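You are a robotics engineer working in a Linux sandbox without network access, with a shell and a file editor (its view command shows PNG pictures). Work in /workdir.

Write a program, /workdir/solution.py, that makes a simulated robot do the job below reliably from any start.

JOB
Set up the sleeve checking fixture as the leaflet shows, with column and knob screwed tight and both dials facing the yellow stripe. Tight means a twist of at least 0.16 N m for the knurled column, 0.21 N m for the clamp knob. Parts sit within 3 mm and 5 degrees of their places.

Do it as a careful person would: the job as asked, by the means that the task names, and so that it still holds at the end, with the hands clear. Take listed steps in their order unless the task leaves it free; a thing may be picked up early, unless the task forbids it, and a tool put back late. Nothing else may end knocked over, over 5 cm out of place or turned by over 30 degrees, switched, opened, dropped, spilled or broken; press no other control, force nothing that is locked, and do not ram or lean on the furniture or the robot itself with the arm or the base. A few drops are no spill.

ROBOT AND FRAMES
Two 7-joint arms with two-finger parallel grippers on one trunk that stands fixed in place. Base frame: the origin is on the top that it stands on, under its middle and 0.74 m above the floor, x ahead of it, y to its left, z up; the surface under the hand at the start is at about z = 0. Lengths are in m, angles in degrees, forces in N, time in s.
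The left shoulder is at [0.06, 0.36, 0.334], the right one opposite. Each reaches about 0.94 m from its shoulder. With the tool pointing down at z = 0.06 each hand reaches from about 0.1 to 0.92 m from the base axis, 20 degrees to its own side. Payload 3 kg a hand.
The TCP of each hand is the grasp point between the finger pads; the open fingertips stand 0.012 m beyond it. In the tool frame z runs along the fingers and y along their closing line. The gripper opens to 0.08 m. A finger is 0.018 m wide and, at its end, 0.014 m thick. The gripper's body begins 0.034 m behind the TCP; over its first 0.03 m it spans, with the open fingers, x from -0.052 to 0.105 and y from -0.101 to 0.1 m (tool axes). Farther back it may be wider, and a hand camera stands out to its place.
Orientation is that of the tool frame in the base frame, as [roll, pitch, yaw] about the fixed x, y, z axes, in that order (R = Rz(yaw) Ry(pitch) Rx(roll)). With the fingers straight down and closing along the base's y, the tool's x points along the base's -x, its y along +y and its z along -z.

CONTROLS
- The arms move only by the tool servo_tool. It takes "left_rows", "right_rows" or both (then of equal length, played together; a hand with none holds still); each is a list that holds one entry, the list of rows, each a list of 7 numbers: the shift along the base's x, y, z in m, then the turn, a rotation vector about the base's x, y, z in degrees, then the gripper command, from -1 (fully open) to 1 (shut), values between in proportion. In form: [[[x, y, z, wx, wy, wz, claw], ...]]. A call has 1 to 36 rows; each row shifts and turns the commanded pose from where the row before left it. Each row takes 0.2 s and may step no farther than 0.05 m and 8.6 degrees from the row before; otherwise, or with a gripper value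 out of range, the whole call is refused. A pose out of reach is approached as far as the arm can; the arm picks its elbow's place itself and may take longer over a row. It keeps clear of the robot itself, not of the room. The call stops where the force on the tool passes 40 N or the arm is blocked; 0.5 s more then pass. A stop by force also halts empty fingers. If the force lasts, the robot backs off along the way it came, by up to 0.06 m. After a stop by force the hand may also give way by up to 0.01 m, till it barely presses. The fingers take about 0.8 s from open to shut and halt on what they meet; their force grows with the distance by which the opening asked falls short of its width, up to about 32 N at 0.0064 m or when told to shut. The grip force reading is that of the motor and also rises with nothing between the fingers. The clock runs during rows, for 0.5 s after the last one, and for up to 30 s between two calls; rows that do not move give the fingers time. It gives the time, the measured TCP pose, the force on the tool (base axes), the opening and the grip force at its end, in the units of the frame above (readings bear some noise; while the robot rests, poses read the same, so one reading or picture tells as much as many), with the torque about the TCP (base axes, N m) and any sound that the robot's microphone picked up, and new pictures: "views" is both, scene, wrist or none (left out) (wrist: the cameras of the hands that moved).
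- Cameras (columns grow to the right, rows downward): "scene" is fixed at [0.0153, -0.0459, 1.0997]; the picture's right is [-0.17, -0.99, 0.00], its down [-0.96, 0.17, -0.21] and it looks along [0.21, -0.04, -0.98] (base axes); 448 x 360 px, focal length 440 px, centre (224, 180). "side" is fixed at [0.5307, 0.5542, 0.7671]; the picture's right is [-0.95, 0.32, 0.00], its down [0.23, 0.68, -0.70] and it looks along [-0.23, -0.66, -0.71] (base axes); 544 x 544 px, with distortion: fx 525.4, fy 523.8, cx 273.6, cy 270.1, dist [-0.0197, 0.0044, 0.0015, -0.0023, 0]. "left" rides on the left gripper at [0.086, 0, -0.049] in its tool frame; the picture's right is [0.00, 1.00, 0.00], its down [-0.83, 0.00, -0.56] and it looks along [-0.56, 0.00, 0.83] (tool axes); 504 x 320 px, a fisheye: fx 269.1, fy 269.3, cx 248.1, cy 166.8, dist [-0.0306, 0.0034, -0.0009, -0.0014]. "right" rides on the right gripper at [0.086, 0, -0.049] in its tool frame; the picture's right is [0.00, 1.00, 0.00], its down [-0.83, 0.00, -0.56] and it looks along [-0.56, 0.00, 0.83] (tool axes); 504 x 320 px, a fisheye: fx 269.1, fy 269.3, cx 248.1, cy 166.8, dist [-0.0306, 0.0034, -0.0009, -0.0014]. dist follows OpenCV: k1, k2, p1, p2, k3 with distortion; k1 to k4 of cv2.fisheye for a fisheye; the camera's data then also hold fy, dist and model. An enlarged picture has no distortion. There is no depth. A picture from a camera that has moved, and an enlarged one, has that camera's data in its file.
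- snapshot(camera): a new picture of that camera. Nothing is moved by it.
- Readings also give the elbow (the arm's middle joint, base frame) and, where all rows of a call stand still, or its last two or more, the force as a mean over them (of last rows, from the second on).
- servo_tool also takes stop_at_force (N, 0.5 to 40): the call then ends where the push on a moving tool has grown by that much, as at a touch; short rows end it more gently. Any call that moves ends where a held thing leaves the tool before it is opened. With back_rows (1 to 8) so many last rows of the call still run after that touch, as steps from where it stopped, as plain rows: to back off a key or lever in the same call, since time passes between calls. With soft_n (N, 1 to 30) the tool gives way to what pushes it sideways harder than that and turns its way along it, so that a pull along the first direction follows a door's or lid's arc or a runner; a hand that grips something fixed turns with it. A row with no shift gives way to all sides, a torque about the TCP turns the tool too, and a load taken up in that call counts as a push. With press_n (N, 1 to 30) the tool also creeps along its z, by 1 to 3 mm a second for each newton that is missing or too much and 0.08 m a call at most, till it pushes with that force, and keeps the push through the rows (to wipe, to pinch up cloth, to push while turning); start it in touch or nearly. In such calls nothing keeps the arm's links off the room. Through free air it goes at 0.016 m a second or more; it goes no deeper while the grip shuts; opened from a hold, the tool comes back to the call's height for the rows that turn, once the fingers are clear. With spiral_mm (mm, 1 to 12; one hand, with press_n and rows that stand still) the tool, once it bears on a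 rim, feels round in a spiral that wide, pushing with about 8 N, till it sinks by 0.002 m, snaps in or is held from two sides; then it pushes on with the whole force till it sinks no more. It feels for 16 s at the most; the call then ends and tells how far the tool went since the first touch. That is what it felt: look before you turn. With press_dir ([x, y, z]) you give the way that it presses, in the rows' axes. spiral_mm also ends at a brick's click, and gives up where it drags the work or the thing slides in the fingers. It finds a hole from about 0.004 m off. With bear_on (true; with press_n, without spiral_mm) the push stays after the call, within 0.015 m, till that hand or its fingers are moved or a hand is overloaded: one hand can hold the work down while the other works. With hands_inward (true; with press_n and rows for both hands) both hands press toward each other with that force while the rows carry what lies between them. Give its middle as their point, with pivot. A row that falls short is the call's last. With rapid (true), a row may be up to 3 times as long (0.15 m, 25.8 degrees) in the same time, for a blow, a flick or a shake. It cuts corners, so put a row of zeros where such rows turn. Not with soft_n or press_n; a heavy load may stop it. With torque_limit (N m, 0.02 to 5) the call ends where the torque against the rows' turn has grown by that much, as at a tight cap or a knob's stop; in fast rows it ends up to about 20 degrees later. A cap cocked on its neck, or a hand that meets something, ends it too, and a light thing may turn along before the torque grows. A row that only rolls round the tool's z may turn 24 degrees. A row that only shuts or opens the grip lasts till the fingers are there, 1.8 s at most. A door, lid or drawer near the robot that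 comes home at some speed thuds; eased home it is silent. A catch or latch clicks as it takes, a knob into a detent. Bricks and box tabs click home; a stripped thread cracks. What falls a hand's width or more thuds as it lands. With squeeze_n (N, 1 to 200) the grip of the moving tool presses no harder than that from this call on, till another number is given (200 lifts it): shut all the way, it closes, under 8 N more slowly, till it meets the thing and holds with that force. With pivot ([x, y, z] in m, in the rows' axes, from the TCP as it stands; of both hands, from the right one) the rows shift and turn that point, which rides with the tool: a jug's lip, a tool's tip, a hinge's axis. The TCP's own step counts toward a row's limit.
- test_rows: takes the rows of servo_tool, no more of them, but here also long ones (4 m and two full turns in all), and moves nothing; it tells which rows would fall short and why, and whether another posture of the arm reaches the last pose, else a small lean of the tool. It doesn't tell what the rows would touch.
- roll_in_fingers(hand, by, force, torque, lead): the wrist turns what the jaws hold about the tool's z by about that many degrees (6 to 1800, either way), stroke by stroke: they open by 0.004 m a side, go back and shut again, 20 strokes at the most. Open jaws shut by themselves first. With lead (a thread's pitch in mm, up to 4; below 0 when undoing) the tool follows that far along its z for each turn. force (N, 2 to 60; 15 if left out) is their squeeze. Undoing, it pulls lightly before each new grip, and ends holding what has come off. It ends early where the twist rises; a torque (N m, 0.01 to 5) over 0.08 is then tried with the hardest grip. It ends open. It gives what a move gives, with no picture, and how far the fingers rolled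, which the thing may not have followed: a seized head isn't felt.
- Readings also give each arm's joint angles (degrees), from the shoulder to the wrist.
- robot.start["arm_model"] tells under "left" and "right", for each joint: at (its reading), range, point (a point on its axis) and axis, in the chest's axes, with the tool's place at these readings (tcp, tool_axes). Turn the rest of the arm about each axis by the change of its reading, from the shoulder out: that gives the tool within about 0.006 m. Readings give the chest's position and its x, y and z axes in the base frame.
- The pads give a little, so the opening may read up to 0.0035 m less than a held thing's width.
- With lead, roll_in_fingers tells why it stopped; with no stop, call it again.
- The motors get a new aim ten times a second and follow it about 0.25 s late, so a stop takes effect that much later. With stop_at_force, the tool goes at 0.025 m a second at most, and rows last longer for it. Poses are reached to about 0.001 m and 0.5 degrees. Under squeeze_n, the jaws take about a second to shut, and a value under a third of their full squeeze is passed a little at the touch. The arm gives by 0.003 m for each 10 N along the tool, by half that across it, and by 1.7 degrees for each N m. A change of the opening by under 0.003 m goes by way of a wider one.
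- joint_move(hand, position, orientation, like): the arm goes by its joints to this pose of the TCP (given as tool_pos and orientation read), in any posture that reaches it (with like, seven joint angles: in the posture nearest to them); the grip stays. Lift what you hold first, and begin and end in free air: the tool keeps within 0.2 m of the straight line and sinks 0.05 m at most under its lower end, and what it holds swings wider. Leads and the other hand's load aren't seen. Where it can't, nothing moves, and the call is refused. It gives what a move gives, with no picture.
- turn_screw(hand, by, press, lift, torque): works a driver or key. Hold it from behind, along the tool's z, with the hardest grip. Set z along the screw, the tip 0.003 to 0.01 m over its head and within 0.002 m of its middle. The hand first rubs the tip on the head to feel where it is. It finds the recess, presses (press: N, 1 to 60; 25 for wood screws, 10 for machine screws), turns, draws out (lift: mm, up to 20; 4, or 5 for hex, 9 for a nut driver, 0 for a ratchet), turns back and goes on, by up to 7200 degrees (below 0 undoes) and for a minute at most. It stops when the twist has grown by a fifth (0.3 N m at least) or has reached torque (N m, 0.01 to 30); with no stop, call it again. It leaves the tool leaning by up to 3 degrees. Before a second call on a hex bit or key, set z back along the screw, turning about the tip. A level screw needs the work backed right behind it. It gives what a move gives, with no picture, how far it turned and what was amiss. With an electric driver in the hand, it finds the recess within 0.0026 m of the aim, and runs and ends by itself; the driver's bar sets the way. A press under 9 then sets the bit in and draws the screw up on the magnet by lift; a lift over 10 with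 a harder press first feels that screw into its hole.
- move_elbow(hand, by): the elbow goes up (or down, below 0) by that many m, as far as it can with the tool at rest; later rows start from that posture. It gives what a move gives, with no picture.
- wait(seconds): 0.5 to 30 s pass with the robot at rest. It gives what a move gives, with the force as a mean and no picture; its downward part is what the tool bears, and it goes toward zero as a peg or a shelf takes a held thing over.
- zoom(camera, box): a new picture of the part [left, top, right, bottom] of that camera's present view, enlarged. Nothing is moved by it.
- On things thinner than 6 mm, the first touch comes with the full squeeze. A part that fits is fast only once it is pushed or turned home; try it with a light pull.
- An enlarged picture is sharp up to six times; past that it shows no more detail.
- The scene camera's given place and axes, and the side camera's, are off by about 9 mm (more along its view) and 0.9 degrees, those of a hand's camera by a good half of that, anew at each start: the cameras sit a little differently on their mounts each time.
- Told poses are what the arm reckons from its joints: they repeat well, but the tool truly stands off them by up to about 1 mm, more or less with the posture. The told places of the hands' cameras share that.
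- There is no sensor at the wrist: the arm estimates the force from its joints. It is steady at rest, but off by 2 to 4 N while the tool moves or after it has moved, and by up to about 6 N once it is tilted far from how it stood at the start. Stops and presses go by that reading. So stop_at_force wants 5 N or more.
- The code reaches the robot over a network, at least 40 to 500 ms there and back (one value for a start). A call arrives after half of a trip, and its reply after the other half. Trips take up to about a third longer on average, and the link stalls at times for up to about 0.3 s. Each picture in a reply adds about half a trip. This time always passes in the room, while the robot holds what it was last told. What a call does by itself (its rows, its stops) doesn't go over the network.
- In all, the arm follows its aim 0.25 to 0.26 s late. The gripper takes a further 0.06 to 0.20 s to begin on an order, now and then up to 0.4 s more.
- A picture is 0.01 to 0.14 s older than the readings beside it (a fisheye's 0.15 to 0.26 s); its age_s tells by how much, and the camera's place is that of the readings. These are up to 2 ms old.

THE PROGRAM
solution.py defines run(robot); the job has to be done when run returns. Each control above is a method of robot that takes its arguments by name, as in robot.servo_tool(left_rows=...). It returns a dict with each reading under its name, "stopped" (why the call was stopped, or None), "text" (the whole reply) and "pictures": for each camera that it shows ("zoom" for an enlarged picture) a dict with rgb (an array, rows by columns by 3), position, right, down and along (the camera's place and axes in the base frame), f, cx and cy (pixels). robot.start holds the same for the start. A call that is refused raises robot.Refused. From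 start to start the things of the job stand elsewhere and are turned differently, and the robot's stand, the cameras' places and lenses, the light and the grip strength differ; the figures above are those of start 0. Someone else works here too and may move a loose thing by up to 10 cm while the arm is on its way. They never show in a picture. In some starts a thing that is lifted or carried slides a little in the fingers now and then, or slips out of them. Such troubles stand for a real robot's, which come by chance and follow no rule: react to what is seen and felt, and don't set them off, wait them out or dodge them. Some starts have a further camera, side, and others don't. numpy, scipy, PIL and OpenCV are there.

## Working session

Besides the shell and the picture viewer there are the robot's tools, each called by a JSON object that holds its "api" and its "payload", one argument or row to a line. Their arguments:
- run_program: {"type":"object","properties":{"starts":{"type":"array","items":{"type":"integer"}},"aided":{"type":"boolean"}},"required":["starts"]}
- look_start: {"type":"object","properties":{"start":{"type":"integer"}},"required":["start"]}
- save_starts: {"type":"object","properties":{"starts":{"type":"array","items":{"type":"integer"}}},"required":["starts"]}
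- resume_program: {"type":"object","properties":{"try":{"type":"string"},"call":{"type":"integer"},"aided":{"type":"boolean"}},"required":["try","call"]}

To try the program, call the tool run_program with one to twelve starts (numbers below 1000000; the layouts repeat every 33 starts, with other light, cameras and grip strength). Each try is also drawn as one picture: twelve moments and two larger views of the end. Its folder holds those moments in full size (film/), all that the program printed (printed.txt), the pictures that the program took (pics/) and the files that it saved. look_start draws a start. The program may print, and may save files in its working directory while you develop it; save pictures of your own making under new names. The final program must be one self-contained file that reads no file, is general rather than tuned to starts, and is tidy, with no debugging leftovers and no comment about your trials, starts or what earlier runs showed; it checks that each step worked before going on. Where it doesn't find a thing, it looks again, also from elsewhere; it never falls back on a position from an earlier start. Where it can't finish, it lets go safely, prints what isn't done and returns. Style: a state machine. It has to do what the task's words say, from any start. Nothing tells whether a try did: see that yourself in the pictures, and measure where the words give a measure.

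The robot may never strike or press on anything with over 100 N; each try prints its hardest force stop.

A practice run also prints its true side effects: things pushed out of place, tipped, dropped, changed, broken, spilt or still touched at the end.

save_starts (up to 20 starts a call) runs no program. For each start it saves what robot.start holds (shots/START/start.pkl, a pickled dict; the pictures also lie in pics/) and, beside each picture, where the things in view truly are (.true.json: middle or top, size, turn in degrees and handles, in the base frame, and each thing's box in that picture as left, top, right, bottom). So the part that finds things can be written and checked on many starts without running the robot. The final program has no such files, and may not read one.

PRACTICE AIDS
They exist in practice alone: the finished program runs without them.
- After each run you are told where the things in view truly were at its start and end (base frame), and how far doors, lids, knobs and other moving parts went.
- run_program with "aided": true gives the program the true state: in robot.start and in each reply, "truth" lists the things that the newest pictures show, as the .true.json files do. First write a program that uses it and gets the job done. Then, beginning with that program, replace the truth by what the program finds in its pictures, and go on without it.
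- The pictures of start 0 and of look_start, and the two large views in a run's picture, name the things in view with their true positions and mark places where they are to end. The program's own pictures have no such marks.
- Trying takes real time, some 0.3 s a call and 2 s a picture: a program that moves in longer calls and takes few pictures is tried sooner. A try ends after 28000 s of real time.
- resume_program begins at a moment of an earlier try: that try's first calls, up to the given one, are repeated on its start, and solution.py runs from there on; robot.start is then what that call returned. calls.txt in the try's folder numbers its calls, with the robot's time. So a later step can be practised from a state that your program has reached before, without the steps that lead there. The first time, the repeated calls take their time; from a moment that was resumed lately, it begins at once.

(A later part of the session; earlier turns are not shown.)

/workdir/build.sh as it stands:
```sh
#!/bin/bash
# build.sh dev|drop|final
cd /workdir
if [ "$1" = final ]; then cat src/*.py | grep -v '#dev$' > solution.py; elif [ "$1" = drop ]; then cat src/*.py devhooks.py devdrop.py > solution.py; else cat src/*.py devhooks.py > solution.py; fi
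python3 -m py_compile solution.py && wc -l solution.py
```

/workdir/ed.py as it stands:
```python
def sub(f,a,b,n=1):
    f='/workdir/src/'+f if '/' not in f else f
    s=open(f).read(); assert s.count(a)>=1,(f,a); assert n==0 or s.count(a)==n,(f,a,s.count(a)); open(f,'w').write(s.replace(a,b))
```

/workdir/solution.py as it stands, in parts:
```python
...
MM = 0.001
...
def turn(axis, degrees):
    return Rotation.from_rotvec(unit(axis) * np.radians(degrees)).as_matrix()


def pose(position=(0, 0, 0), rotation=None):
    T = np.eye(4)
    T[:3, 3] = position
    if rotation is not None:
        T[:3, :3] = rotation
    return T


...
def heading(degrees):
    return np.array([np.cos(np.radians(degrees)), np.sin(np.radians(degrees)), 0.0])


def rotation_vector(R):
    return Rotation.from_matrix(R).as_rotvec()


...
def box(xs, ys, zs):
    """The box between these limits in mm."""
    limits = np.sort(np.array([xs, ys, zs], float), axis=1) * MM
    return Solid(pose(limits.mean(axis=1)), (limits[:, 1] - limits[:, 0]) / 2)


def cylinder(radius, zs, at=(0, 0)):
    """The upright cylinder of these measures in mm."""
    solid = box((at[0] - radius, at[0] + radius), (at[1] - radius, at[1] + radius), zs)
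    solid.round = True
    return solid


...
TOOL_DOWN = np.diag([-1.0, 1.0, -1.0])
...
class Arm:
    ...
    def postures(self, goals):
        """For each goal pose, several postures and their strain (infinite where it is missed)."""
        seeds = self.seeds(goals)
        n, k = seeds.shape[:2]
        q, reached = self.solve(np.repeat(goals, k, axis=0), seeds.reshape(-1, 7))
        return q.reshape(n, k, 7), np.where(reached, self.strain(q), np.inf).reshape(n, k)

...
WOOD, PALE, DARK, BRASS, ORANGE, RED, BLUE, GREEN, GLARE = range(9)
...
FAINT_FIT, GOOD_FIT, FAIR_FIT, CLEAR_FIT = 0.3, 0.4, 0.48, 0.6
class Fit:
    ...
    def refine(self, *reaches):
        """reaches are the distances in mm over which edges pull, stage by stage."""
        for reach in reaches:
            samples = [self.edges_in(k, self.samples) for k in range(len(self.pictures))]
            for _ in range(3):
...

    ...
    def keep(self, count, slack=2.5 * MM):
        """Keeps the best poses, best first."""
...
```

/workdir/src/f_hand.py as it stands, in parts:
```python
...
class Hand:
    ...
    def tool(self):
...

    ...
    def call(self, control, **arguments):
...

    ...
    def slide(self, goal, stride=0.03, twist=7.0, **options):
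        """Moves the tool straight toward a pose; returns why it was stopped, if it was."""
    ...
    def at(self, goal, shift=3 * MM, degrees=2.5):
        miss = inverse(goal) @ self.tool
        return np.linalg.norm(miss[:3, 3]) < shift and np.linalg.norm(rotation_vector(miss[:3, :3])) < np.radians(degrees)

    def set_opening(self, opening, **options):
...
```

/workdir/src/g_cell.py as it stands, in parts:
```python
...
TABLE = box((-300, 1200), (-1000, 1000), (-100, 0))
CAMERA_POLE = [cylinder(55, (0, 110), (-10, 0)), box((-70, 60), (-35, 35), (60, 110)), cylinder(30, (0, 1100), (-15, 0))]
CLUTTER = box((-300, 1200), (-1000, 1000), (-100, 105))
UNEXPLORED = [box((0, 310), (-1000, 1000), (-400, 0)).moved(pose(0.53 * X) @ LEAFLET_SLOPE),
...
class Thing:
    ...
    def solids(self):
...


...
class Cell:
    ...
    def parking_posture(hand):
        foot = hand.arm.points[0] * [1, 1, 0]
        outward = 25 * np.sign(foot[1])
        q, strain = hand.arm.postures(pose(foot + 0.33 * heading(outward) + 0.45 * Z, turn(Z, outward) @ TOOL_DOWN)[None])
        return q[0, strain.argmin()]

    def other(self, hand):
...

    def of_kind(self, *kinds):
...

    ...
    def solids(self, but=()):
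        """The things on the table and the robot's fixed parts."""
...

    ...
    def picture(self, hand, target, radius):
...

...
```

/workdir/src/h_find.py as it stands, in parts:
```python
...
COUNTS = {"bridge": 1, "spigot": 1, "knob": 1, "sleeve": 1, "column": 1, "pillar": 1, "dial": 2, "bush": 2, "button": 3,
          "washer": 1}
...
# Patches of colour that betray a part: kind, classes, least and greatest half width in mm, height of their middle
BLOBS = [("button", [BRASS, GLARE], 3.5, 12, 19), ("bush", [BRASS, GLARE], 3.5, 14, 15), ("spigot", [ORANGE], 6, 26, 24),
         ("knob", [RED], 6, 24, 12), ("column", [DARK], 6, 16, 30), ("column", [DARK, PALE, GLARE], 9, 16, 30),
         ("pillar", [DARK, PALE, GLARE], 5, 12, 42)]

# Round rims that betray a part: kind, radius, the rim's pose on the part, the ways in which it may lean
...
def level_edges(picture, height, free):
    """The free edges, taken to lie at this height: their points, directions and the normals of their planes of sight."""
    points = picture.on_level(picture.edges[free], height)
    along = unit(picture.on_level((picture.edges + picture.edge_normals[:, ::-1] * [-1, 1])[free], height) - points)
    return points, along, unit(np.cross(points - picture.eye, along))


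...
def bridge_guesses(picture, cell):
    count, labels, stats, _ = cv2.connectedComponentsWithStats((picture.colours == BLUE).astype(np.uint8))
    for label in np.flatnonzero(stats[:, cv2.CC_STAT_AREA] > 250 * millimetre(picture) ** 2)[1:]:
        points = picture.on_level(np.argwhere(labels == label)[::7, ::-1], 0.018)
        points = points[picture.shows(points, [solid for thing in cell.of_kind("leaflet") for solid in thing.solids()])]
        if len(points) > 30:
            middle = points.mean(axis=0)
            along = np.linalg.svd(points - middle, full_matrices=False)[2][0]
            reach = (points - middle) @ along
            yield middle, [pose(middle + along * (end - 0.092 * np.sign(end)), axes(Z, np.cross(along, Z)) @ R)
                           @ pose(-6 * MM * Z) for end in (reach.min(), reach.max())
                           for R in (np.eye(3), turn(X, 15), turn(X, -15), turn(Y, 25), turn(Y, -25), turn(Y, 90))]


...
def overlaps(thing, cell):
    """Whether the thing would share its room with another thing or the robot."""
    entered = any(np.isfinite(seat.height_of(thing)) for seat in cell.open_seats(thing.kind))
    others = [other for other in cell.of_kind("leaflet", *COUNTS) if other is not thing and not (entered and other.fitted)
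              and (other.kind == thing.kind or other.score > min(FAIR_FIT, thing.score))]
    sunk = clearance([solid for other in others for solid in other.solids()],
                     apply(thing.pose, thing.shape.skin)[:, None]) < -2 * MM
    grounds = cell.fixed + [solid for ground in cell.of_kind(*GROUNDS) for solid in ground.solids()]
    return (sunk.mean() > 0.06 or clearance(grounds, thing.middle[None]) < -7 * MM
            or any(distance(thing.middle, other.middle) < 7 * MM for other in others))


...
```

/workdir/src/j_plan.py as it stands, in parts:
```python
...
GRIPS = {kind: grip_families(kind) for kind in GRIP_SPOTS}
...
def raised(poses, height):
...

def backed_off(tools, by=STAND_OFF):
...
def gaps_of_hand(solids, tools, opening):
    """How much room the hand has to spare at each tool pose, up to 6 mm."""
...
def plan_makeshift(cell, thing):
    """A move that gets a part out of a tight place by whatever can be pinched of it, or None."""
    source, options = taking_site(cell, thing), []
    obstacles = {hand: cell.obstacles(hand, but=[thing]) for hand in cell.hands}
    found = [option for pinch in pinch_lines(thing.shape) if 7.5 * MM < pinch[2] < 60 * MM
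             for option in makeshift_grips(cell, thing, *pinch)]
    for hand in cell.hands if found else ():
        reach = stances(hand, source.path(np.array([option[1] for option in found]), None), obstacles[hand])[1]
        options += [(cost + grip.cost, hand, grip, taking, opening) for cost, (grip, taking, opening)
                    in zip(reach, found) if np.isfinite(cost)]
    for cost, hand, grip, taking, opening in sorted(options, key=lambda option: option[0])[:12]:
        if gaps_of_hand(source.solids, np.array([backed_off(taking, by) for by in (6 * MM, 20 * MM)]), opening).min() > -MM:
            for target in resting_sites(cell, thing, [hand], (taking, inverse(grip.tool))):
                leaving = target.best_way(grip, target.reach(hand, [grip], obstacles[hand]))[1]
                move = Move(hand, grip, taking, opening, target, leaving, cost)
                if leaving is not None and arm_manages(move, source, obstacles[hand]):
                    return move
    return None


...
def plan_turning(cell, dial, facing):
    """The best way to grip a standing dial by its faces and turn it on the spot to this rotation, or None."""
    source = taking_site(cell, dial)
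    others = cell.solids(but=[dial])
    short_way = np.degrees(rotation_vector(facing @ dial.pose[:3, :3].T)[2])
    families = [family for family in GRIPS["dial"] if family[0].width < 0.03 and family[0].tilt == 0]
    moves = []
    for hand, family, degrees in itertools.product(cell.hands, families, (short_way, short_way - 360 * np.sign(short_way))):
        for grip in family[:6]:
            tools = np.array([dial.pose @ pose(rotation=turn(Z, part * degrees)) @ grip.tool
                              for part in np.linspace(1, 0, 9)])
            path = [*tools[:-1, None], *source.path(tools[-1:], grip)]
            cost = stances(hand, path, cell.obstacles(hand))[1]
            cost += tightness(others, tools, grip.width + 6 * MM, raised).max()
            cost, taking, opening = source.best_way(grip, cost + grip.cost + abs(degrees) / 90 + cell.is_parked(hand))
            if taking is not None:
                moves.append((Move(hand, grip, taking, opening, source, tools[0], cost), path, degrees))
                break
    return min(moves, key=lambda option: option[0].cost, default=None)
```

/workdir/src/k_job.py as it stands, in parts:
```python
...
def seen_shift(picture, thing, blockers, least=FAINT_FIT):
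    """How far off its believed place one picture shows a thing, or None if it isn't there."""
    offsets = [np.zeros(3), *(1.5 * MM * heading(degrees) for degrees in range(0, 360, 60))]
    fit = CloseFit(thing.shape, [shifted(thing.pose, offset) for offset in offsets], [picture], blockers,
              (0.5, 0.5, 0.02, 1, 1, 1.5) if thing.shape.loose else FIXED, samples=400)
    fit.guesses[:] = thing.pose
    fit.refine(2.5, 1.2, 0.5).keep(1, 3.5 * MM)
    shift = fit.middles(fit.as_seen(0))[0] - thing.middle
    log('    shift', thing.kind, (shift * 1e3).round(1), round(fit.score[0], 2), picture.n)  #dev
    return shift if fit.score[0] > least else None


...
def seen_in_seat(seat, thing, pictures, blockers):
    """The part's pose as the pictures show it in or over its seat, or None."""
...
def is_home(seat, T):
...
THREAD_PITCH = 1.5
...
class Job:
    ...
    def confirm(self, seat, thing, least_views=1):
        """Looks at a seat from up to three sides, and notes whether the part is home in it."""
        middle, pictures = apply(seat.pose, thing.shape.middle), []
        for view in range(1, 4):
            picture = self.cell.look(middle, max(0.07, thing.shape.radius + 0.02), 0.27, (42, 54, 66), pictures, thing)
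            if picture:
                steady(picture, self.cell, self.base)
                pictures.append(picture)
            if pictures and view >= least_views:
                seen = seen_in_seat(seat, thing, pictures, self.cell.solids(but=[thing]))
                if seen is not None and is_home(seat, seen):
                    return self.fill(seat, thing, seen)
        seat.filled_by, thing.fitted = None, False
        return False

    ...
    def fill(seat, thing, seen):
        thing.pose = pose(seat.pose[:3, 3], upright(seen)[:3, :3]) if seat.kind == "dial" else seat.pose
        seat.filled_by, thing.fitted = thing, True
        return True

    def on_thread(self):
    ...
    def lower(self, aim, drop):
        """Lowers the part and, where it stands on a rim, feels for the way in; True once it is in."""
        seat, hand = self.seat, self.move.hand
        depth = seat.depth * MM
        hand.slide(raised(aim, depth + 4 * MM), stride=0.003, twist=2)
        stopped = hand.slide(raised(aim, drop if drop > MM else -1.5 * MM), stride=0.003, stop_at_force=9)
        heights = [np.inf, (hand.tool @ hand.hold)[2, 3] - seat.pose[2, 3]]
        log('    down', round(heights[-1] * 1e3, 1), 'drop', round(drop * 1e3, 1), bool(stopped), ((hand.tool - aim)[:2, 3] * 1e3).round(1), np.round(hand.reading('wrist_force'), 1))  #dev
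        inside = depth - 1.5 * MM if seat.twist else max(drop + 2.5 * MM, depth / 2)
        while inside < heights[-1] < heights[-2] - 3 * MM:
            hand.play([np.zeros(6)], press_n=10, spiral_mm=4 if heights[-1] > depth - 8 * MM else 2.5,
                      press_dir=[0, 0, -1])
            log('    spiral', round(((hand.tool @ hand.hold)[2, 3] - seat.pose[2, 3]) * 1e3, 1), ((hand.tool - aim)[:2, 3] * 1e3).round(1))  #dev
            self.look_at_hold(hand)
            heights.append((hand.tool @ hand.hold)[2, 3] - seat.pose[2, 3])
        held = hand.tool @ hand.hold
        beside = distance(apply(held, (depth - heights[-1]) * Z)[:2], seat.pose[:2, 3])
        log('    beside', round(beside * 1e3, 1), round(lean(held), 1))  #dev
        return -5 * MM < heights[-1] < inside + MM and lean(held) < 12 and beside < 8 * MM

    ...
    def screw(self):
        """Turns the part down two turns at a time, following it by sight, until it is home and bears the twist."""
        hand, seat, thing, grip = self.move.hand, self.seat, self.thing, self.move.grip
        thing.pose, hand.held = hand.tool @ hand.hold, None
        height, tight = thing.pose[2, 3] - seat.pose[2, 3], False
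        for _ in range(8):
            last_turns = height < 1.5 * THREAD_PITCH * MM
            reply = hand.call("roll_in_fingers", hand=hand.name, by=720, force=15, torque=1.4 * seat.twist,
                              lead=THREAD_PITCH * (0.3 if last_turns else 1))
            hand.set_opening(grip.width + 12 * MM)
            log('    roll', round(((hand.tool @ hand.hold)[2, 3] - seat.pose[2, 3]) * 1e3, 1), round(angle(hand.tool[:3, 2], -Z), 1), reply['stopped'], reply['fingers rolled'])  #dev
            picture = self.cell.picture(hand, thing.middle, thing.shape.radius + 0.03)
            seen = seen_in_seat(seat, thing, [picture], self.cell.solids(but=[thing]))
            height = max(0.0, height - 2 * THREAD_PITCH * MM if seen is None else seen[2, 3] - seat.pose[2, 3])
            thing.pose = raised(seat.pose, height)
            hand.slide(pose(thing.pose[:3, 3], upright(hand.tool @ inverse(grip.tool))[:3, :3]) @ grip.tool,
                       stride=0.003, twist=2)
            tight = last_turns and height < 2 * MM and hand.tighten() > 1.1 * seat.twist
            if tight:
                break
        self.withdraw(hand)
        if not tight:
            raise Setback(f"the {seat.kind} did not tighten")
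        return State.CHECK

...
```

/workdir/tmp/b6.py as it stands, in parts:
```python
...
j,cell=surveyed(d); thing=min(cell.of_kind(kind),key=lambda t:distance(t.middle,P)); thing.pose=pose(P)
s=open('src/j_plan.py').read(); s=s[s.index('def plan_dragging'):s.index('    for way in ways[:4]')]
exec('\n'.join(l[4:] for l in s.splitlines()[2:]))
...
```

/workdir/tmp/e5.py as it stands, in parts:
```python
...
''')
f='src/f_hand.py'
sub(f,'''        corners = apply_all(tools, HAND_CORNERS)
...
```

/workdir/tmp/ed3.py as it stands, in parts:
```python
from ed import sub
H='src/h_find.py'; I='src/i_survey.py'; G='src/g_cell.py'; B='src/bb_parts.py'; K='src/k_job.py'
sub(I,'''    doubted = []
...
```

```bash
cd /workdir && export PYTHONPATH=.:$PYTHONPATH OMP_NUM_THREADS=1 OPENBLAS_NUM_THREADS=1 && cat > tmp/ed4.py <<'E'
from ed import sub
H='src/h_find.py'; I='src/i_survey.py'; G='src/g_cell.py'; B='src/bb_parts.py'; K='src/k_job.py'; F='src/f_hand.py'; J='src/j_plan.py'
sub(F,'''        return np.linalg.norm(miss[:3, 3]) < shift and np.linalg.norm(rotation_vector(miss[:3, :3])) < np.radians(degrees)
''','''        turned_by = np.degrees(np.linalg.norm(rotation_vector(miss[:3, :3])))
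        return np.linalg.norm(miss[:3, 3]) < shift and turned_by < degrees
''')
sub(G,'''box((-70, 60), (-35, 35), (60, 110)), cylinder(30, (0, 1100), (-15, 0))]''','''box((-70, 60), (-35, 35), (60, 110)),
               cylinder(30, (0, 1100), (-15, 0))]''')
sub(G,'''        q, strain = hand.arm.postures(pose(foot + 0.33 * heading(outward) + 0.45 * Z, turn(Z, outward) @ TOOL_DOWN)[None])
''','''        tool = pose(foot + 0.33 * heading(outward) + 0.45 * Z, turn(Z, outward) @ TOOL_DOWN)
        q, strain = hand.arm.postures(tool[None])
''')
sub(H,'''BLOBS = [("button", [BRASS, GLARE], 3.5, 12, 19), ("bush", [BRASS, GLARE], 3.5, 14, 15), ("spigot", [ORANGE], 6, 26, 24),
         ("knob", [RED], 6, 24, 12), ("column", [DARK], 6, 16, 30), ("column", [DARK, PALE, GLARE], 9, 16, 30),
''','''BLOBS = [("button", [BRASS, GLARE], 3.5, 12, 19), ("bush", [BRASS, GLARE], 3.5, 14, 15),
         ("spigot", [ORANGE], 6, 26, 24), ("knob", [RED], 6, 24, 12),
         ("column", [DARK], 6, 16, 30), ("column", [DARK, PALE, GLARE], 9, 16, 30),
''')
sub(H,'''"""The free edges, taken to lie at this height: their points, directions and the normals of their planes of sight."""''','''"""The free edges, taken to lie at this height: points, directions and the normals of their planes of sight."""''')
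sub(H,'''    others = [other for other in cell.of_kind("leaflet", *COUNTS) if other is not thing and not (entered and other.fitted)
              and (other.kind == thing.kind or other.score > min(FAIR_FIT, thing.score))]''','''    others = [other for other in cell.of_kind("leaflet", *COUNTS)
              if other is not thing and not (entered and other.fitted)
              and (other.kind == thing.kind or other.score > min(FAIR_FIT, thing.score))]''')
sub(H,'''    count, labels, stats, _ = cv2.connectedComponentsWithStats((picture.colours''','''    _, labels, stats, _ = cv2.connectedComponentsWithStats((picture.colours''')
sub(J,'''        if gaps_of_hand(source.solids, np.array([backed_off(taking, by) for by in (6 * MM, 20 * MM)]), opening).min() > -MM:
''','''        way_in = np.array([backed_off(taking, by) for by in (6 * MM, 20 * MM)])
        if gaps_of_hand(source.solids, way_in, opening).min() > -MM:
''')
sub(J,'''    families = [family for family in GRIPS["dial"] if family[0].width < 0.03 and family[0].tilt == 0]
    moves = []
    for hand, family, degrees in itertools.product(cell.hands, families, (short_way, short_way - 360 * np.sign(short_way))):
''','''    long_way = short_way - 360 * np.sign(short_way)
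    families = [family for family in GRIPS["dial"] if family[0].width < 0.03 and family[0].tilt == 0]
    moves = []
    for hand, family, degrees in itertools.product(cell.hands, families, (short_way, long_way)):
''')
sub(K,'''        stopped = hand.slide(raised(aim, drop if''','''        hand.slide(raised(aim, drop if''')
sub(K,''' bool(stopped),''','')
sub(K,'''            reply = hand.call("roll_in_fingers", hand=hand.name, by=720, force=15, torque=1.4 * seat.twist,
                              lead=THREAD_PITCH * (0.3 if last_turns else 1))
''','''            hand.call("roll_in_fingers", hand=hand.name, by=720, force=15, torque=1.4 * seat.twist,
                      lead=THREAD_PITCH * (0.3 if last_turns else 1))
            reply = dict(hand.readings)  #dev
''')
sub(K,'''              (0.5, 0.5, 0.02, 1, 1, 1.5) if''','''                   (0.5, 0.5, 0.02, 1, 1, 1.5) if''')
sub(K,'''    fit.refine(2.5, 1.2, 0.5).keep(1, 3.5 * MM)''','''    fit.refine(2.5, 1.2, 0.5).keep(1, 3.5 * MM)''')
sub(K,'''        seen = seen_in_seat(seat, thing, pictures, self.cell.solids(but=[thing]))
                if seen is not None and is_home(seat, seen):
                    return self.fill(seat, thing, seen)
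''','''        seen = seen_in_seat(seat, thing, pictures, self.cell.solids(but=[thing]))
                if seen is not None and is_home(seat, seen):
                    self.fill(seat, thing, seen)
                    return True
''')
sub(K,'''        seat.filled_by, thing.fitted = thing, True
        return True
''','''        seat.filled_by, thing.fitted = thing, True
''')
E
python3 tmp/ed4.py; ./build.sh final;  awk 'length>120{print FILENAME":"FNR": "$0}' solution.py; ./build.sh drop; cat dryall.sh
```

```text
2828 solution.py
2920 solution.py
#!/bin/bash
# dry run of the planner on layouts
cd /workdir; export OMP_NUM_THREADS=1 OPENBLAS_NUM_THREADS=1
printf "%s\n" "$@" | xargs -P2 -I{} timeout 500 python3 t2.py {} 2>&1 | sort -n
```

{"api": "run_program", "payload": {
  "starts": [201,202,204,206,207,210,211,212,215,219,220,222],
  "aided": true
}}

```text
start 201: the program ran to its end; ended at 2480 s after 1274 calls; force stops 0; side effects: fixture dial1 on the floor; picture: runs/049_start201/film.png
truly, at the start (base frame, m): rest button middle [0.214, 0.207, 0.012], turned 50.0 degrees; rest button middle [0.217, 0.149, 0.012], turned 19.0 degrees; rest button middle [0.189, 0.325, 0.012], turned -129.0 degrees; centring spigot middle [0.174, 0.537, 0.017], turned 11.0 degrees; guide pillar middle [0.384, 0.509, 0.05], turned -95.0 degrees; master sleeve middle [0.395, -0.338, 0.015], turned 40.0 degrees; gauge bridge middle [0.272, -0.284, 0.012], turned -68.0 degrees; thick washer middle [0.051, -0.074, 0.004], turned 67.0 degrees; stem bush middle [0.171, 0.249, 0.01], turned 35.0 degrees; dial gauge middle [0.233, 0.098, 0.009], turned -133.0 degrees; stem bush middle [0.23, 0.47, 0.01], turned 137.0 degrees; dial gauge middle [0.29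, 0.056, 0.027], turned 29.0 degrees; knurled column middle [0.469, 0.121, 0.045], turned -153.0 degrees; clamp knob middle [0.577, -0.098, 0.01], turned -9.0 degrees; fixture leaflet middle [0.607, 0.192, 0.133], turned -92.0 degrees; pin block middle [0.375, 0.459, 0.01], turned -95.0 degrees
truly, at the end (base frame, m): rest button middle [0.354, 0.194, 0.021], turned 136.0 degrees; rest button middle [0.312, 0.17, 0.021], turned 126.0 degrees; rest button middle [0.354, 0.146, 0.021], turned -99.0 degrees; centring spigot middle [0.34, 0.17, 0.026], turned 161.0 degrees; guide pillar middle [0.34, 0.094, 0.053], turned -170.0 degrees; master sleeve middle [0.34, 0.17, 0.048], turned -154.0 degrees; gauge bridge middle [0.34, 0.17, 0.086], turned -90.0 degrees; thick washer middle [0.34, 0.247, 0.096], turned 80.0 degrees; stem bush middle [0.34, 0.197, 0.091], turned -8.0 degrees; dial gauge middle [0.34, 0.197, 0.11], turned -135.0 degrees; stem bush middle [0.34, 0.144, 0.091], turned 63.0 degrees; dial gauge middle [0.042, 0.525, -0.731], turned 66.0 degrees; knurled column middle [0.34, 0.246, 0.067], turned -2.0 degrees; clamp knob middle [0.34, 0.246, 0.11], turned -93.0 degrees; pin block middle [0.375, 0.459, 0.01], turned -95.0 degrees
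Not done: dial (no dial was found).

start 202: the program ran to its end; ended at 2403 s after 1277 calls; force stops 0; side effects: none; picture: runs/049_start202/film.png
truly, at the start (base frame, m): rest button middle [0.476, 0.204, 0.012], turned 136.0 degrees; rest button middle [0.45, 0.052, 0.012], turned -84.0 degrees; rest button middle [0.119, 0.254, 0.012], turned 59.0 degrees; centring spigot middle [0.477, -0.123, 0.017], turned -147.0 degrees; guide pillar middle [0.325, 0.183, 0.05], turned -98.0 degrees; master sleeve middle [0.543, -0.44, 0.015], turned -95.0 degrees; gauge bridge middle [0.185, -0.207, 0.01], turned -61.0 degrees; thick washer middle [0.315, -0.257, 0.01], turned 54.0 degrees; stem bush middle [0.492, 0.253, 0.01], turned -86.0 degrees; dial gauge middle [0.375, -0.405, 0.017], turned -161.0 degrees; stem bush middle [0.215, -0.019, 0.01], turned 169.0 degrees; dial gauge middle [0.272, -0.494, 0.017], turned 7.0 degrees; knurled column middle [0.173, -0.583, 0.045], turned 65.0 degrees; clamp knob middle [0.422, -0.311, 0.018], turned -71.0 degrees; fixture leaflet middle [0.614, -0.13, 0.133], turned -90.0 degrees; gauge parts board middle [0.327, -0.414, 0.024], turned -91.0 degrees
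truly, at the end (base frame, m): rest button middle [0.354, -0.106, 0.021], turned -119.0 degrees; rest button middle [0.312, -0.13, 0.021], turned 50.0 degrees; rest button middle [0.354, -0.154, 0.021], turned 149.0 degrees; centring spigot middle [0.34, -0.13, 0.026], turned 21.0 degrees; guide pillar middle [0.34, -0.206, 0.053], turned -51.0 degrees; master sleeve middle [0.34, -0.129, 0.048], turned -170.0 degrees; gauge bridge middle [0.34, -0.13, 0.086], turned -90.0 degrees; thick washer middle [0.34, -0.054, 0.096], turned 67.0 degrees; stem bush middle [0.339, -0.157, 0.091], turned 22.0 degrees; dial gauge middle [0.34, -0.104, 0.11], turned -90.0 degrees; stem bush middle [0.34, -0.103, 0.091], turned 95.0 degrees; dial gauge middle [0.339, -0.157, 0.11], turned -90.0 degrees; knurled column middle [0.34, -0.054, 0.067], turned -41.0 degrees; clamp knob middle [0.34, -0.054, 0.11], turned 36.0 degrees; gauge parts board middle [0.327, -0.414, 0.024], turned -91.0 degrees
The fixture is set up.

start 204: the program ran to its end; ended at 2583 s after 1322 calls; force stops 0; side effects: none; picture: runs/049_start204/film.png
truly, at the start (base frame, m): rest button middle [0.204, 0.296, 0.012], turned -120.0 degrees; rest button middle [0.233, 0.385, 0.012], turned 101.0 degrees; rest button middle [0.254, 0.034, 0.012], turned -80.0 degrees; centring spigot middle [0.315, 0.5, 0.019], turned -180.0 degrees; guide pillar middle [0.397, 0.418, 0.05], turned -90.0 degrees; master sleeve middle [0.382, -0.117, 0.02], turned 43.0 degrees; gauge bridge middle [0.422, -0.358, 0.014], turned -35.0 degrees; thick washer middle [0.3, -0.186, 0.012], turned 60.0 degrees; stem bush middle [0.459, 0.111, 0.01], turned 112.0 degrees; dial gauge middle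 [0.455, -0.084, 0.009], turned -50.0 degrees; stem bush middle [0.427, 0.217, 0.01], turned 66.0 degrees; dial gauge middle [0.396, -0.246, 0.017], turned -40.0 degrees; knurled column middle [0.198, -0.037, 0.045], turned 95.0 degrees; clamp knob middle [0.099, -0.215, 0.01], turned 107.0 degrees; fixture leaflet middle [0.614, 0.07, 0.133], turned -90.0 degrees; pin block middle [0.392, 0.368, 0.01], turned -90.0 degrees
truly, at the end (base frame, m): rest button middle [0.312, 0.07, 0.021], turned 0.0 degrees; rest button middle [0.354, 0.094, 0.021], turned 176.0 degrees; rest button middle [0.354, 0.046, 0.021], turned 52.0 degrees; centring spigot middle [0.34, 0.07, 0.026], turned 120.0 degrees; guide pillar middle [0.34, -0.006, 0.053], turned -76.0 degrees; master sleeve middle [0.34, 0.07, 0.048], turned -58.0 degrees; gauge bridge middle [0.34, 0.07, 0.086], turned 90.0 degrees; thick washer middle [0.341, 0.146, 0.096], turned -168.0 degrees; stem bush middle [0.34, 0.096, 0.091], turned 4.0 degrees; dial gauge middle [0.34, 0.044, 0.11], turned -90.0 degrees; stem bush middle [0.34, 0.044, 0.091], turned -112.0 degrees; dial gauge middle [0.34, 0.096, 0.11], turned -90.0 degrees; knurled column middle [0.34, 0.146, 0.067], turned 140.0 degrees; clamp knob middle [0.34, 0.146, 0.11], turned 31.0 degrees
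The fixture is set up.

start 206: the program ran to its end; ended at 2713 s after 1328 calls; force stops 0; side effects: none; picture: runs/049_start206/film.png
truly, at the start (base frame, m): rest button middle [0.362, 0.181, 0.012], turned -87.0 degrees; rest button middle [0.462, 0.042, 0.012], turned -26.0 degrees; rest button middle [0.42, 0.045, 0.012], turned -20.0 degrees; centring spigot middle [0.265, 0.409, 0.019], turned 67.0 degrees; guide pillar middle [0.388, 0.358, 0.05], turned -87.0 degrees; master sleeve middle [0.372, -0.12, 0.019], turned 59.0 degrees; gauge bridge middle [0.218, -0.106, 0.009], turned 166.0 degrees; thick washer middle [0.157, -0.281, 0.004], turned -130.0 degrees; stem bush middle [0.105, 0.063, 0.01], turned 31.0 degrees; dial gauge middle [0.269, -0.361, 0.017], turned -23.0 degrees; stem bush middle [0.459, 0.113, 0.01], turned -146.0 degrees; dial gauge middle [0.474, -0.106, 0.009], turned 125.0 degrees; knurled column middle [0.511, -0.329, 0.045], turned -75.0 degrees; clamp knob middle [0.136, -0.171, 0.01], turned 73.0 degrees; fixture leaflet middle [0.616, -0.006, 0.133], turned -89.0 degrees; gauge parts board middle [0.345, -0.275, 0.024], turned -90.0 degrees
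truly, at the end (base frame, m): rest button middle [0.354, -0.004, 0.021], turned 31.0 degrees; rest button middle [0.354, 0.044, 0.021], turned 126.0 degrees; rest button middle [0.312, 0.02, 0.021], turned 115.0 degrees; centring spigot middle [0.34, 0.02, 0.026], turned 85.0 degrees; guide pillar middle [0.34, -0.056, 0.053], turned 124.0 degrees; master sleeve middle [0.341, 0.02, 0.048], turned -54.0 degrees; gauge bridge middle [0.34, 0.02, 0.086], turned 90.0 degrees; thick washer middle [0.34, 0.096, 0.096], turned -131.0 degrees; stem bush middle [0.34, -0.006, 0.091], turned 44.0 degrees; dial gauge middle [0.34, 0.046, 0.11], turned -90.0 degrees; stem bush middle [0.34, 0.047, 0.091], turned 123.0 degrees; dial gauge middle [0.34, -0.006, 0.11], turned -90.0 degrees; knurled column middle [0.34, 0.096, 0.067], turned 1.0 degrees; clamp knob middle [0.34, 0.096, 0.11], turned 99.0 degrees
The fixture is set up.

start 207: the program ran to its end; ended at 3165 s after 1616 calls; force stops 0; side effects: none; picture: runs/049_start207/film.png
truly, at the start (base frame, m): rest button middle [0.232, 0.162, 0.012], turned 115.0 degrees; rest button middle [0.287, 0.529, 0.012], turned -122.0 degrees; rest button middle [0.428, 0.361, 0.017], turned 53.0 degrees; centring spigot middle [0.227, 0.111, 0.019], turned -102.0 degrees; guide pillar middle [0.367, 0.376, 0.05], turned -94.0 degrees; master sleeve middle [0.455, -0.386, 0.015], turned -62.0 degrees; gauge bridge middle [0.216, -0.108, 0.006], turned -118.0 degrees; thick washer middle [0.246, -0.007, 0.004], turned 36.0 degrees; stem bush middle [0.201, 0.357, 0.01], turned -45.0 degrees; dial gauge middle [0.594, -0.271, 0.009], turned 162.0 degrees; stem bush middle [0.526, 0.467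, 0.01], turned -168.0 degrees; dial gauge middle [0.486, -0.096, 0.017], turned 39.0 degrees; knurled column middle [0.21, -0.242, 0.045], turned -47.0 degrees; clamp knob middle [0.296, -0.335, 0.018], turned 27.0 degrees; fixture leaflet middle [0.615, 0.076, 0.133], turned -91.0 degrees; gauge parts board middle [0.367, -0.22, 0.024], turned -89.0 degrees
truly, at the end (base frame, m): rest button middle [0.312, 0.07, 0.021], turned 99.0 degrees; rest button middle [0.354, 0.094, 0.021], turned 163.0 degrees; rest button middle [0.354, 0.046, 0.021], turned -66.0 degrees; centring spigot middle [0.34, 0.07, 0.026], turned -121.0 degrees; guide pillar middle [0.34, -0.006, 0.053], turned 101.0 degrees; master sleeve middle [0.34, 0.07, 0.048], turned -92.0 degrees; gauge bridge middle [0.34, 0.07, 0.086], turned -90.0 degrees; thick washer middle [0.34, 0.146, 0.096], turned -117.0 degrees; stem bush middle [0.34, 0.096, 0.091], turned 0.0 degrees; dial gauge middle [0.34, 0.096, 0.11], turned -90.0 degrees; stem bush middle [0.34, 0.043, 0.091], turned -99.0 degrees; dial gauge middle [0.34, 0.043, 0.11], turned -90.0 degrees; knurled column middle [0.34, 0.146, 0.067], turned 163.0 degrees; clamp knob middle [0.34, 0.146, 0.11], turned 115.0 degrees
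The fixture is set up.

start 210: the program ran to its end; ended at 2102 s after 1036 calls; force stops 0; side effects: none; picture: runs/049_start210/film.png
truly, at the start (base frame, m): rest button middle [0.469, 0.064, 0.012], turned 95.0 degrees; rest button middle [0.211, 0.244, 0.012], turned -78.0 degrees; rest button middle [0.429, -0.112, 0.012], turned -157.0 degrees; centring spigot middle [0.548, 0.241, 0.017], turned 67.0 degrees; guide pillar middle [0.345, 0.25, 0.05], turned -90.0 degrees; master sleeve middle [0.452, -0.211, 0.015], turned 156.0 degrees; gauge bridge middle [0.19, -0.183, 0.006], turned -132.0 degrees; thick washer middle [0.473, -0.442, 0.009], turned -53.0 degrees; stem bush middle [0.224, 0.14, 0.01], turned -88.0 degrees; dial gauge middle [0.412, -0.465, 0.024], turned -97.0 degrees; stem bush middle [0.241, -0.05, 0.01], turned -32.0 degrees; dial gauge middle [0.276, -0.542, 0.009], turned -21.0 degrees; knurled column middle [0.19, 0.036, 0.045], turned 1.0 degrees; clamp knob middle [0.329, -0.369, 0.018], turned 135.0 degrees; fixture leaflet middle [0.602, -0.134, 0.133], turned -90.0 degrees; gauge parts board middle [0.345, -0.375, 0.024], turned -90.0 degrees
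truly, at the end (base frame, m): rest button middle [0.354, -0.056, 0.021], turned 80.0 degrees; rest button middle [0.354, -0.104, 0.021], turned 12.0 degrees; rest button middle [0.312, -0.08, 0.021], turned -7.0 degrees; centring spigot middle [0.34, -0.08, 0.026], turned -165.0 degrees; guide pillar middle [0.34, -0.156, 0.053], turned -135.0 degrees; master sleeve middle [0.34, -0.08, 0.048], turned 51.0 degrees; gauge bridge middle [0.339, -0.08, 0.086], turned -90.0 degrees; thick washer middle [0.34, -0.004, 0.096], turned -6.0 degrees; stem bush middle [0.339, -0.106, 0.091], turned -44.0 degrees; dial gauge middle [0.339, -0.106, 0.11], turned -90.0 degrees; stem bush middle [0.339, -0.054, 0.091], turned 165.0 degrees; dial gauge middle [0.339, -0.054, 0.11], turned -90.0 degrees; knurled column middle [0.34, -0.004, 0.067], turned 47.0 degrees; clamp knob middle [0.34, -0.004, 0.11], turned 142.0 degrees
The fixture is set up.

start 211: the program ran to its end; ended at 1545 s after 853 calls; force stops 0; side effects: none; picture: runs/049_start211/film.png
truly, at the start (base frame, m): rest button middle [0.432, 0.173, 0.012], turned -163.0 degrees; rest button middle [0.156, 0.076, 0.012], turned -67.0 degrees; rest button middle [0.269, 0.071, 0.012], turned 70.0 degrees; centring spigot middle [0.421, 0.216, 0.019], turned 4.0 degrees; guide pillar middle [0.341, 0.39, 0.05], turned -85.0 degrees; master sleeve middle [0.398, -0.221, 0.023], turned -16.0 degrees; gauge bridge middle [0.198, -0.081, 0.006], turned -129.0 degrees; thick washer middle [0.447, 0.099, 0.004], turned -103.0 degrees; stem bush middle [0.483, 0.238, 0.01], turned 2.0 degrees; dial gauge middle [0.242, -0.238, 0.013], turned 29.0 degrees; stem bush middle [0.323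, 0.456, 0.01], turned 86.0 degrees; dial gauge middle [0.314, -0.165, 0.017], turned -71.0 degrees; knurled column middle [0.086, -0.222, 0.045], turned -63.0 degrees; clamp knob middle [0.397, -0.322, 0.018], turned -86.0 degrees; gauge parts board middle [0.375, -0.27, 0.024], turned -92.0 degrees; fixture leaflet middle [0.614, 0.07, 0.133], turned -90.0 degrees
truly, at the end (base frame, m): rest button middle [0.354, 0.094, 0.021], turned 97.0 degrees; rest button middle [0.354, 0.045, 0.021], turned -22.0 degrees; rest button middle [0.312, 0.07, 0.021], turned -44.0 degrees; centring spigot middle [0.34, 0.07, 0.026], turned -15.0 degrees; guide pillar middle [0.34, -0.006, 0.053], turned -146.0 degrees; master sleeve middle [0.341, 0.07, 0.048], turned 89.0 degrees; gauge bridge middle [0.16, -0.001, 0.014], turned -64.0 degrees; thick washer middle [0.447, 0.099, 0.004], turned -103.0 degrees; stem bush middle [0.483, 0.238, 0.01], turned 2.0 degrees; dial gauge middle [0.242, -0.238, 0.013], turned 29.0 degrees; stem bush middle [0.323, 0.456, 0.01], turned 86.0 degrees; dial gauge middle [0.314, -0.165, 0.017], turned -71.0 degrees; knurled column middle [0.34, 0.146, 0.067], turned 102.0 degrees; clamp knob middle [0.397, -0.322, 0.018], turned -86.0 degrees
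Not done: bridge, washer, knob, bush, bush, dial, dial (the bridge could not be put in its place).

start 212: the program ran to its end; ended at 2402 s after 1180 calls; force stops 0; side effects: none; picture: runs/049_start212/film.png
truly, at the start (base frame, m): rest button middle [0.223, 0.312, 0.012], turned -47.0 degrees; rest button middle [0.19, 0.116, 0.012], turned 51.0 degrees; rest button middle [0.223, 0.1, 0.012], turned 7.0 degrees; centring spigot middle [0.087, 0.137, 0.017], turned 106.0 degrees; guide pillar middle [0.365, 0.383, 0.05], turned -90.0 degrees; master sleeve middle [0.246, -0.401, 0.015], turned -91.0 degrees; gauge bridge middle [0.137, -0.14, 0.015], turned 6.0 degrees; thick washer middle [0.453, -0.373, 0.004], turned 83.0 degrees; stem bush middle [0.442, 0.186, 0.01], turned -112.0 degrees; dial gauge middle [0.199, -0.064, 0.017], turned 42.0 degrees; stem bush middle [0.336, 0.468, 0.01], turned 38.0 degrees; dial gauge middle [0.188, -0.03, 0.024], turned 31.0 degrees; knurled column middle [0.234, 0.048, 0.045], turned -13.0 degrees; clamp knob middle [0.527, -0.223, 0.01], turned 24.0 degrees; fixture leaflet middle [0.614, 0.07, 0.133], turned -90.0 degrees; pin block middle [0.36, 0.333, 0.01], turned -90.0 degrees
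truly, at the end (base frame, m): rest button middle [0.354, 0.046, 0.021], turned -2.0 degrees; rest button middle [0.354, 0.094, 0.021], turned 156.0 degrees; rest button middle [0.312, 0.07, 0.021], turned 97.0 degrees; centring spigot middle [0.34, 0.07, 0.026], turned -104.0 degrees; guide pillar middle [0.34, -0.006, 0.053], turned 105.0 degrees; master sleeve middle [0.34, 0.07, 0.048], turned -166.0 degrees; gauge bridge middle [0.34, 0.07, 0.086], turned -90.0 degrees; thick washer middle [0.34, 0.146, 0.096], turned -130.0 degrees; stem bush middle [0.34, 0.097, 0.091], turned 173.0 degrees; dial gauge middle [0.34, 0.097, 0.11], turned -90.0 degrees; stem bush middle [0.339, 0.044, 0.091], turned -21.0 degrees; dial gauge middle [0.339, 0.044, 0.11], turned -90.0 degrees; knurled column middle [0.34, 0.146, 0.067], turned -163.0 degrees; clamp knob middle [0.34, 0.146, 0.11], turned -179.0 degrees
The fixture is set up.

start 215: the program ran to its end; ended at 2639 s after 1267 calls; force stops 0; side effects: none; picture: runs/049_start215/film.png
truly, at the start (base frame, m): rest button middle [0.136, -0.028, 0.012], turned 111.0 degrees; rest button middle [0.461, 0.057, 0.007], turned 94.0 degrees; rest button middle [0.557, 0.182, 0.012], turned -110.0 degrees; centring spigot middle [0.48, 0.182, 0.017], turned 175.0 degrees; guide pillar middle [0.345, 0.2, 0.05], turned -90.0 degrees; master sleeve middle [0.084, -0.474, 0.015], turned 129.0 degrees; gauge bridge middle [0.228, -0.324, 0.014], turned -168.0 degrees; thick washer middle [0.193, -0.201, 0.004], turned 21.0 degrees; stem bush middle [0.222, -0.058, 0.01], turned 11.0 degrees; dial gauge middle [0.353, -0.265, 0.014], turned 94.0 degrees; stem bush middle [0.148, 0.116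, 0.01], turned 77.0 degrees; dial gauge middle [0.526, -0.396, 0.009], turned 33.0 degrees; knurled column middle [0.412, -0.596, 0.013], turned -1.0 degrees; clamp knob middle [0.424, -0.319, 0.018], turned 162.0 degrees; fixture leaflet middle [0.604, -0.1, 0.133], turned -90.0 degrees; pin block middle [0.34, 0.15, 0.01], turned -90.0 degrees
truly, at the end (base frame, m): rest button middle [0.312, -0.13, 0.021], turned -129.0 degrees; rest button middle [0.354, -0.106, 0.021], turned 145.0 degrees; rest button middle [0.354, -0.154, 0.021], turned -134.0 degrees; centring spigot middle [0.34, -0.13, 0.026], turned 95.0 degrees; guide pillar middle [0.34, -0.206, 0.053], turned -33.0 degrees; master sleeve middle [0.34, -0.13, 0.048], turned -171.0 degrees; gauge bridge middle [0.34, -0.13, 0.086], turned -90.0 degrees; thick washer middle [0.341, -0.054, 0.096], turned 50.0 degrees; stem bush middle [0.339, -0.104, 0.091], turned 130.0 degrees; dial gauge middle [0.34, -0.156, 0.11], turned -90.0 degrees; stem bush middle [0.339, -0.156, 0.091], turned -150.0 degrees; dial gauge middle [0.339, -0.104, 0.11], turned -89.0 degrees; knurled column middle [0.34, -0.054, 0.067], turned 167.0 degrees; clamp knob middle [0.34, -0.054, 0.11], turned 49.0 degrees; gauge parts board middle [0.345, -0.425, 0.024], turned -90.0 degrees
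The fixture is set up.

start 219: the program ran to its end; ended at 3058 s after 1469 calls; force stops 0; side effects: none; picture: runs/049_start219/film.png
truly, at the start (base frame, m): rest button middle [0.456, 0.111, 0.012], turned 77.0 degrees; rest button middle [0.374, 0.241, 0.012], turned 38.0 degrees; rest button middle [0.254, 0.056, 0.012], turned -158.0 degrees; centring spigot middle [0.228, 0.106, 0.017], turned -148.0 degrees; guide pillar middle [0.386, 0.434, 0.05], turned -106.0 degrees; master sleeve middle [0.462, -0.036, 0.015], turned 25.0 degrees; gauge bridge middle [0.183, -0.214, 0.015], turned 45.0 degrees; thick washer middle [0.44, -0.379, 0.004], turned 51.0 degrees; stem bush middle [0.425, 0.192, 0.01], turned 117.0 degrees; dial gauge middle [0.473, 0.037, 0.009], turned 92.0 degrees; stem bush middle [0.14, 0.129, 0.01], turned -137.0 degrees; dial gauge middle [0.364, -0.133, 0.017], turned -36.0 degrees; knurled column middle [0.582, -0.186, 0.045], turned 26.0 degrees; clamp knob middle [0.243, -0.005, 0.01], turned 1.0 degrees; fixture leaflet middle [0.615, 0.07, 0.133], turned -90.0 degrees; gauge parts board middle [0.345, -0.225, 0.024], turned -90.0 degrees
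truly, at the end (base frame, m): rest button middle [0.354, 0.094, 0.021], turned -42.0 degrees; rest button middle [0.354, 0.046, 0.021], turned -97.0 degrees; rest button middle [0.312, 0.07, 0.021], turned -40.0 degrees; centring spigot middle [0.34, 0.07, 0.026], turned 20.0 degrees; guide pillar middle [0.34, -0.006, 0.053], turned -106.0 degrees; master sleeve middle [0.34, 0.07, 0.048], turned 144.0 degrees; gauge bridge middle [0.34, 0.07, 0.086], turned 90.0 degrees; thick washer middle [0.34, 0.146, 0.096], turned -160.0 degrees; stem bush middle [0.425, 0.192, 0.01], turned 117.0 degrees; dial gauge middle [0.473, 0.037, 0.009], turned 92.0 degrees; stem bush middle [0.14, 0.129, 0.01], turned -137.0 degrees; dial gauge middle [0.364, -0.133, 0.017], turned -36.0 degrees; knurled column middle [0.34, 0.146, 0.067], turned -95.0 degrees; clamp knob middle [0.161, -0.001, 0.01], turned 83.0 degrees
Not done: knob, bush, bush, dial, dial (the knob could not be put in its place).

start 220: the program ran to its end; ended at 2367 s after 1265 calls; force stops 0; side effects: none; picture: runs/049_start220/film.png
truly, at the start (base frame, m): rest button middle [0.128, 0.183, 0.012], turned 171.0 degrees; rest button middle [0.253, 0.243, 0.012], turned 2.0 degrees; rest button middle [0.046, 0.212, 0.012], turned -41.0 degrees; centring spigot middle [0.392, 0.152, 0.017], turned -81.0 degrees; guide pillar middle [0.324, 0.432, 0.05], turned -98.0 degrees; master sleeve middle [0.109, 0.058, 0.015], turned -116.0 degrees; gauge bridge middle [0.211, -0.299, 0.018], turned 74.0 degrees; thick washer middle [0.167, -0.029, 0.004], turned -176.0 degrees; stem bush middle [0.397, 0.209, 0.01], turned -41.0 degrees; dial gauge middle [0.333, -0.356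, 0.012], turned -150.0 degrees; stem bush middle [0.212, 0.244, 0.01], turned -139.0 degrees; dial gauge middle [0.311, -0.132, 0.017], turned 11.0 degrees; knurled column middle [0.26, -0.05, 0.051], turned 103.0 degrees; clamp knob middle [0.328, -0.082, 0.014], turned 20.0 degrees; fixture leaflet middle [0.55, 0.052, 0.133], turned -91.0 degrees; gauge parts board middle [0.296, -0.216, 0.024], turned -89.0 degrees
truly, at the end (base frame, m): rest button middle [0.304, 0.094, 0.021], turned -100.0 degrees; rest button middle [0.262, 0.07, 0.021], turned -13.0 degrees; rest button middle [0.304, 0.046, 0.021], turned 34.0 degrees; centring spigot middle [0.29, 0.07, 0.026], turned -172.0 degrees; guide pillar middle [0.29, -0.006, 0.053], turned 23.0 degrees; master sleeve middle [0.29, 0.071, 0.048], turned 124.0 degrees; gauge bridge middle [0.29, 0.07, 0.086], turned -90.0 degrees; thick washer middle [0.29, 0.146, 0.096], turned 48.0 degrees; stem bush middle [0.29, 0.097, 0.091], turned 36.0 degrees; dial gauge middle [0.29, 0.097, 0.11], turned -90.0 degrees; stem bush middle [0.29, 0.044, 0.091], turned -5.0 degrees; dial gauge middle [0.29, 0.043, 0.11], turned -90.0 degrees; knurled column middle [0.29, 0.146, 0.067], turned 28.0 degrees; clamp knob middle [0.29, 0.146, 0.11], turned 37.0 degrees
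The fixture is set up.

start 222: the program ran to its end; ended at 3278 s after 1457 calls; force stops 0; side effects: none; picture: runs/049_start222/film.png
truly, at the start (base frame, m): rest button middle [0.505, 0.359, 0.012], turned 42.0 degrees; rest button middle [0.251, 0.046, 0.012], turned -70.0 degrees; rest button middle [0.485, 0.198, 0.012], turned -31.0 degrees; centring spigot middle [0.536, 0.307, 0.017], turned 53.0 degrees; guide pillar middle [0.345, 0.3, 0.05], turned -90.0 degrees; master sleeve middle [0.31, -0.535, 0.015], turned -108.0 degrees; gauge bridge middle [0.474, -0.354, 0.014], turned 75.0 degrees; thick washer middle [0.467, -0.344, 0.004], turned 54.0 degrees; stem bush middle [0.133, 0.139, 0.01], turned 32.0 degrees; dial gauge middle [0.458, -0.125, 0.009], turned 23.0 degrees; stem bush middle [0.446, 0.058, 0.01], turned -1.0 degrees; dial gauge middle [0.152, -0.046, 0.009], turned -74.0 degrees; knurled column middle [0.232, -0.301, 0.053], turned 25.0 degrees; clamp knob middle [0.49, -0.112, 0.01], turned 87.0 degrees; pin block middle [0.34, 0.25, 0.01], turned -90.0 degrees; fixture leaflet middle [0.614, -0.03, 0.133], turned -90.0 degrees
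truly, at the end (base frame, m): rest button middle [0.354, -0.054, 0.021], turned -16.0 degrees; rest button middle [0.312, -0.03, 0.021], turned -85.0 degrees; rest button middle [0.354, -0.006, 0.021], turned -166.0 degrees; centring spigot middle [0.34, -0.03, 0.026], turned -5.0 degrees; guide pillar middle [0.34, -0.106, 0.053], turned -165.0 degrees; master sleeve middle [0.34, -0.03, 0.048], turned -19.0 degrees; gauge bridge middle [0.34, -0.03, 0.086], turned 90.0 degrees; thick washer middle [0.34, 0.046, 0.096], turned -37.0 degrees; stem bush middle [0.34, -0.056, 0.091], turned 126.0 degrees; dial gauge middle [0.34, -0.057, 0.11], turned -90.0 degrees; stem bush middle [0.34, -0.004, 0.091], turned 65.0 degrees; dial gauge middle [0.34, -0.003, 0.11], turned -89.0 degrees; knurled column middle [0.34, 0.046, 0.067], turned -19.0 degrees; clamp knob middle [0.34, 0.046, 0.11], turned -126.0 degrees
The fixture is set up.
```

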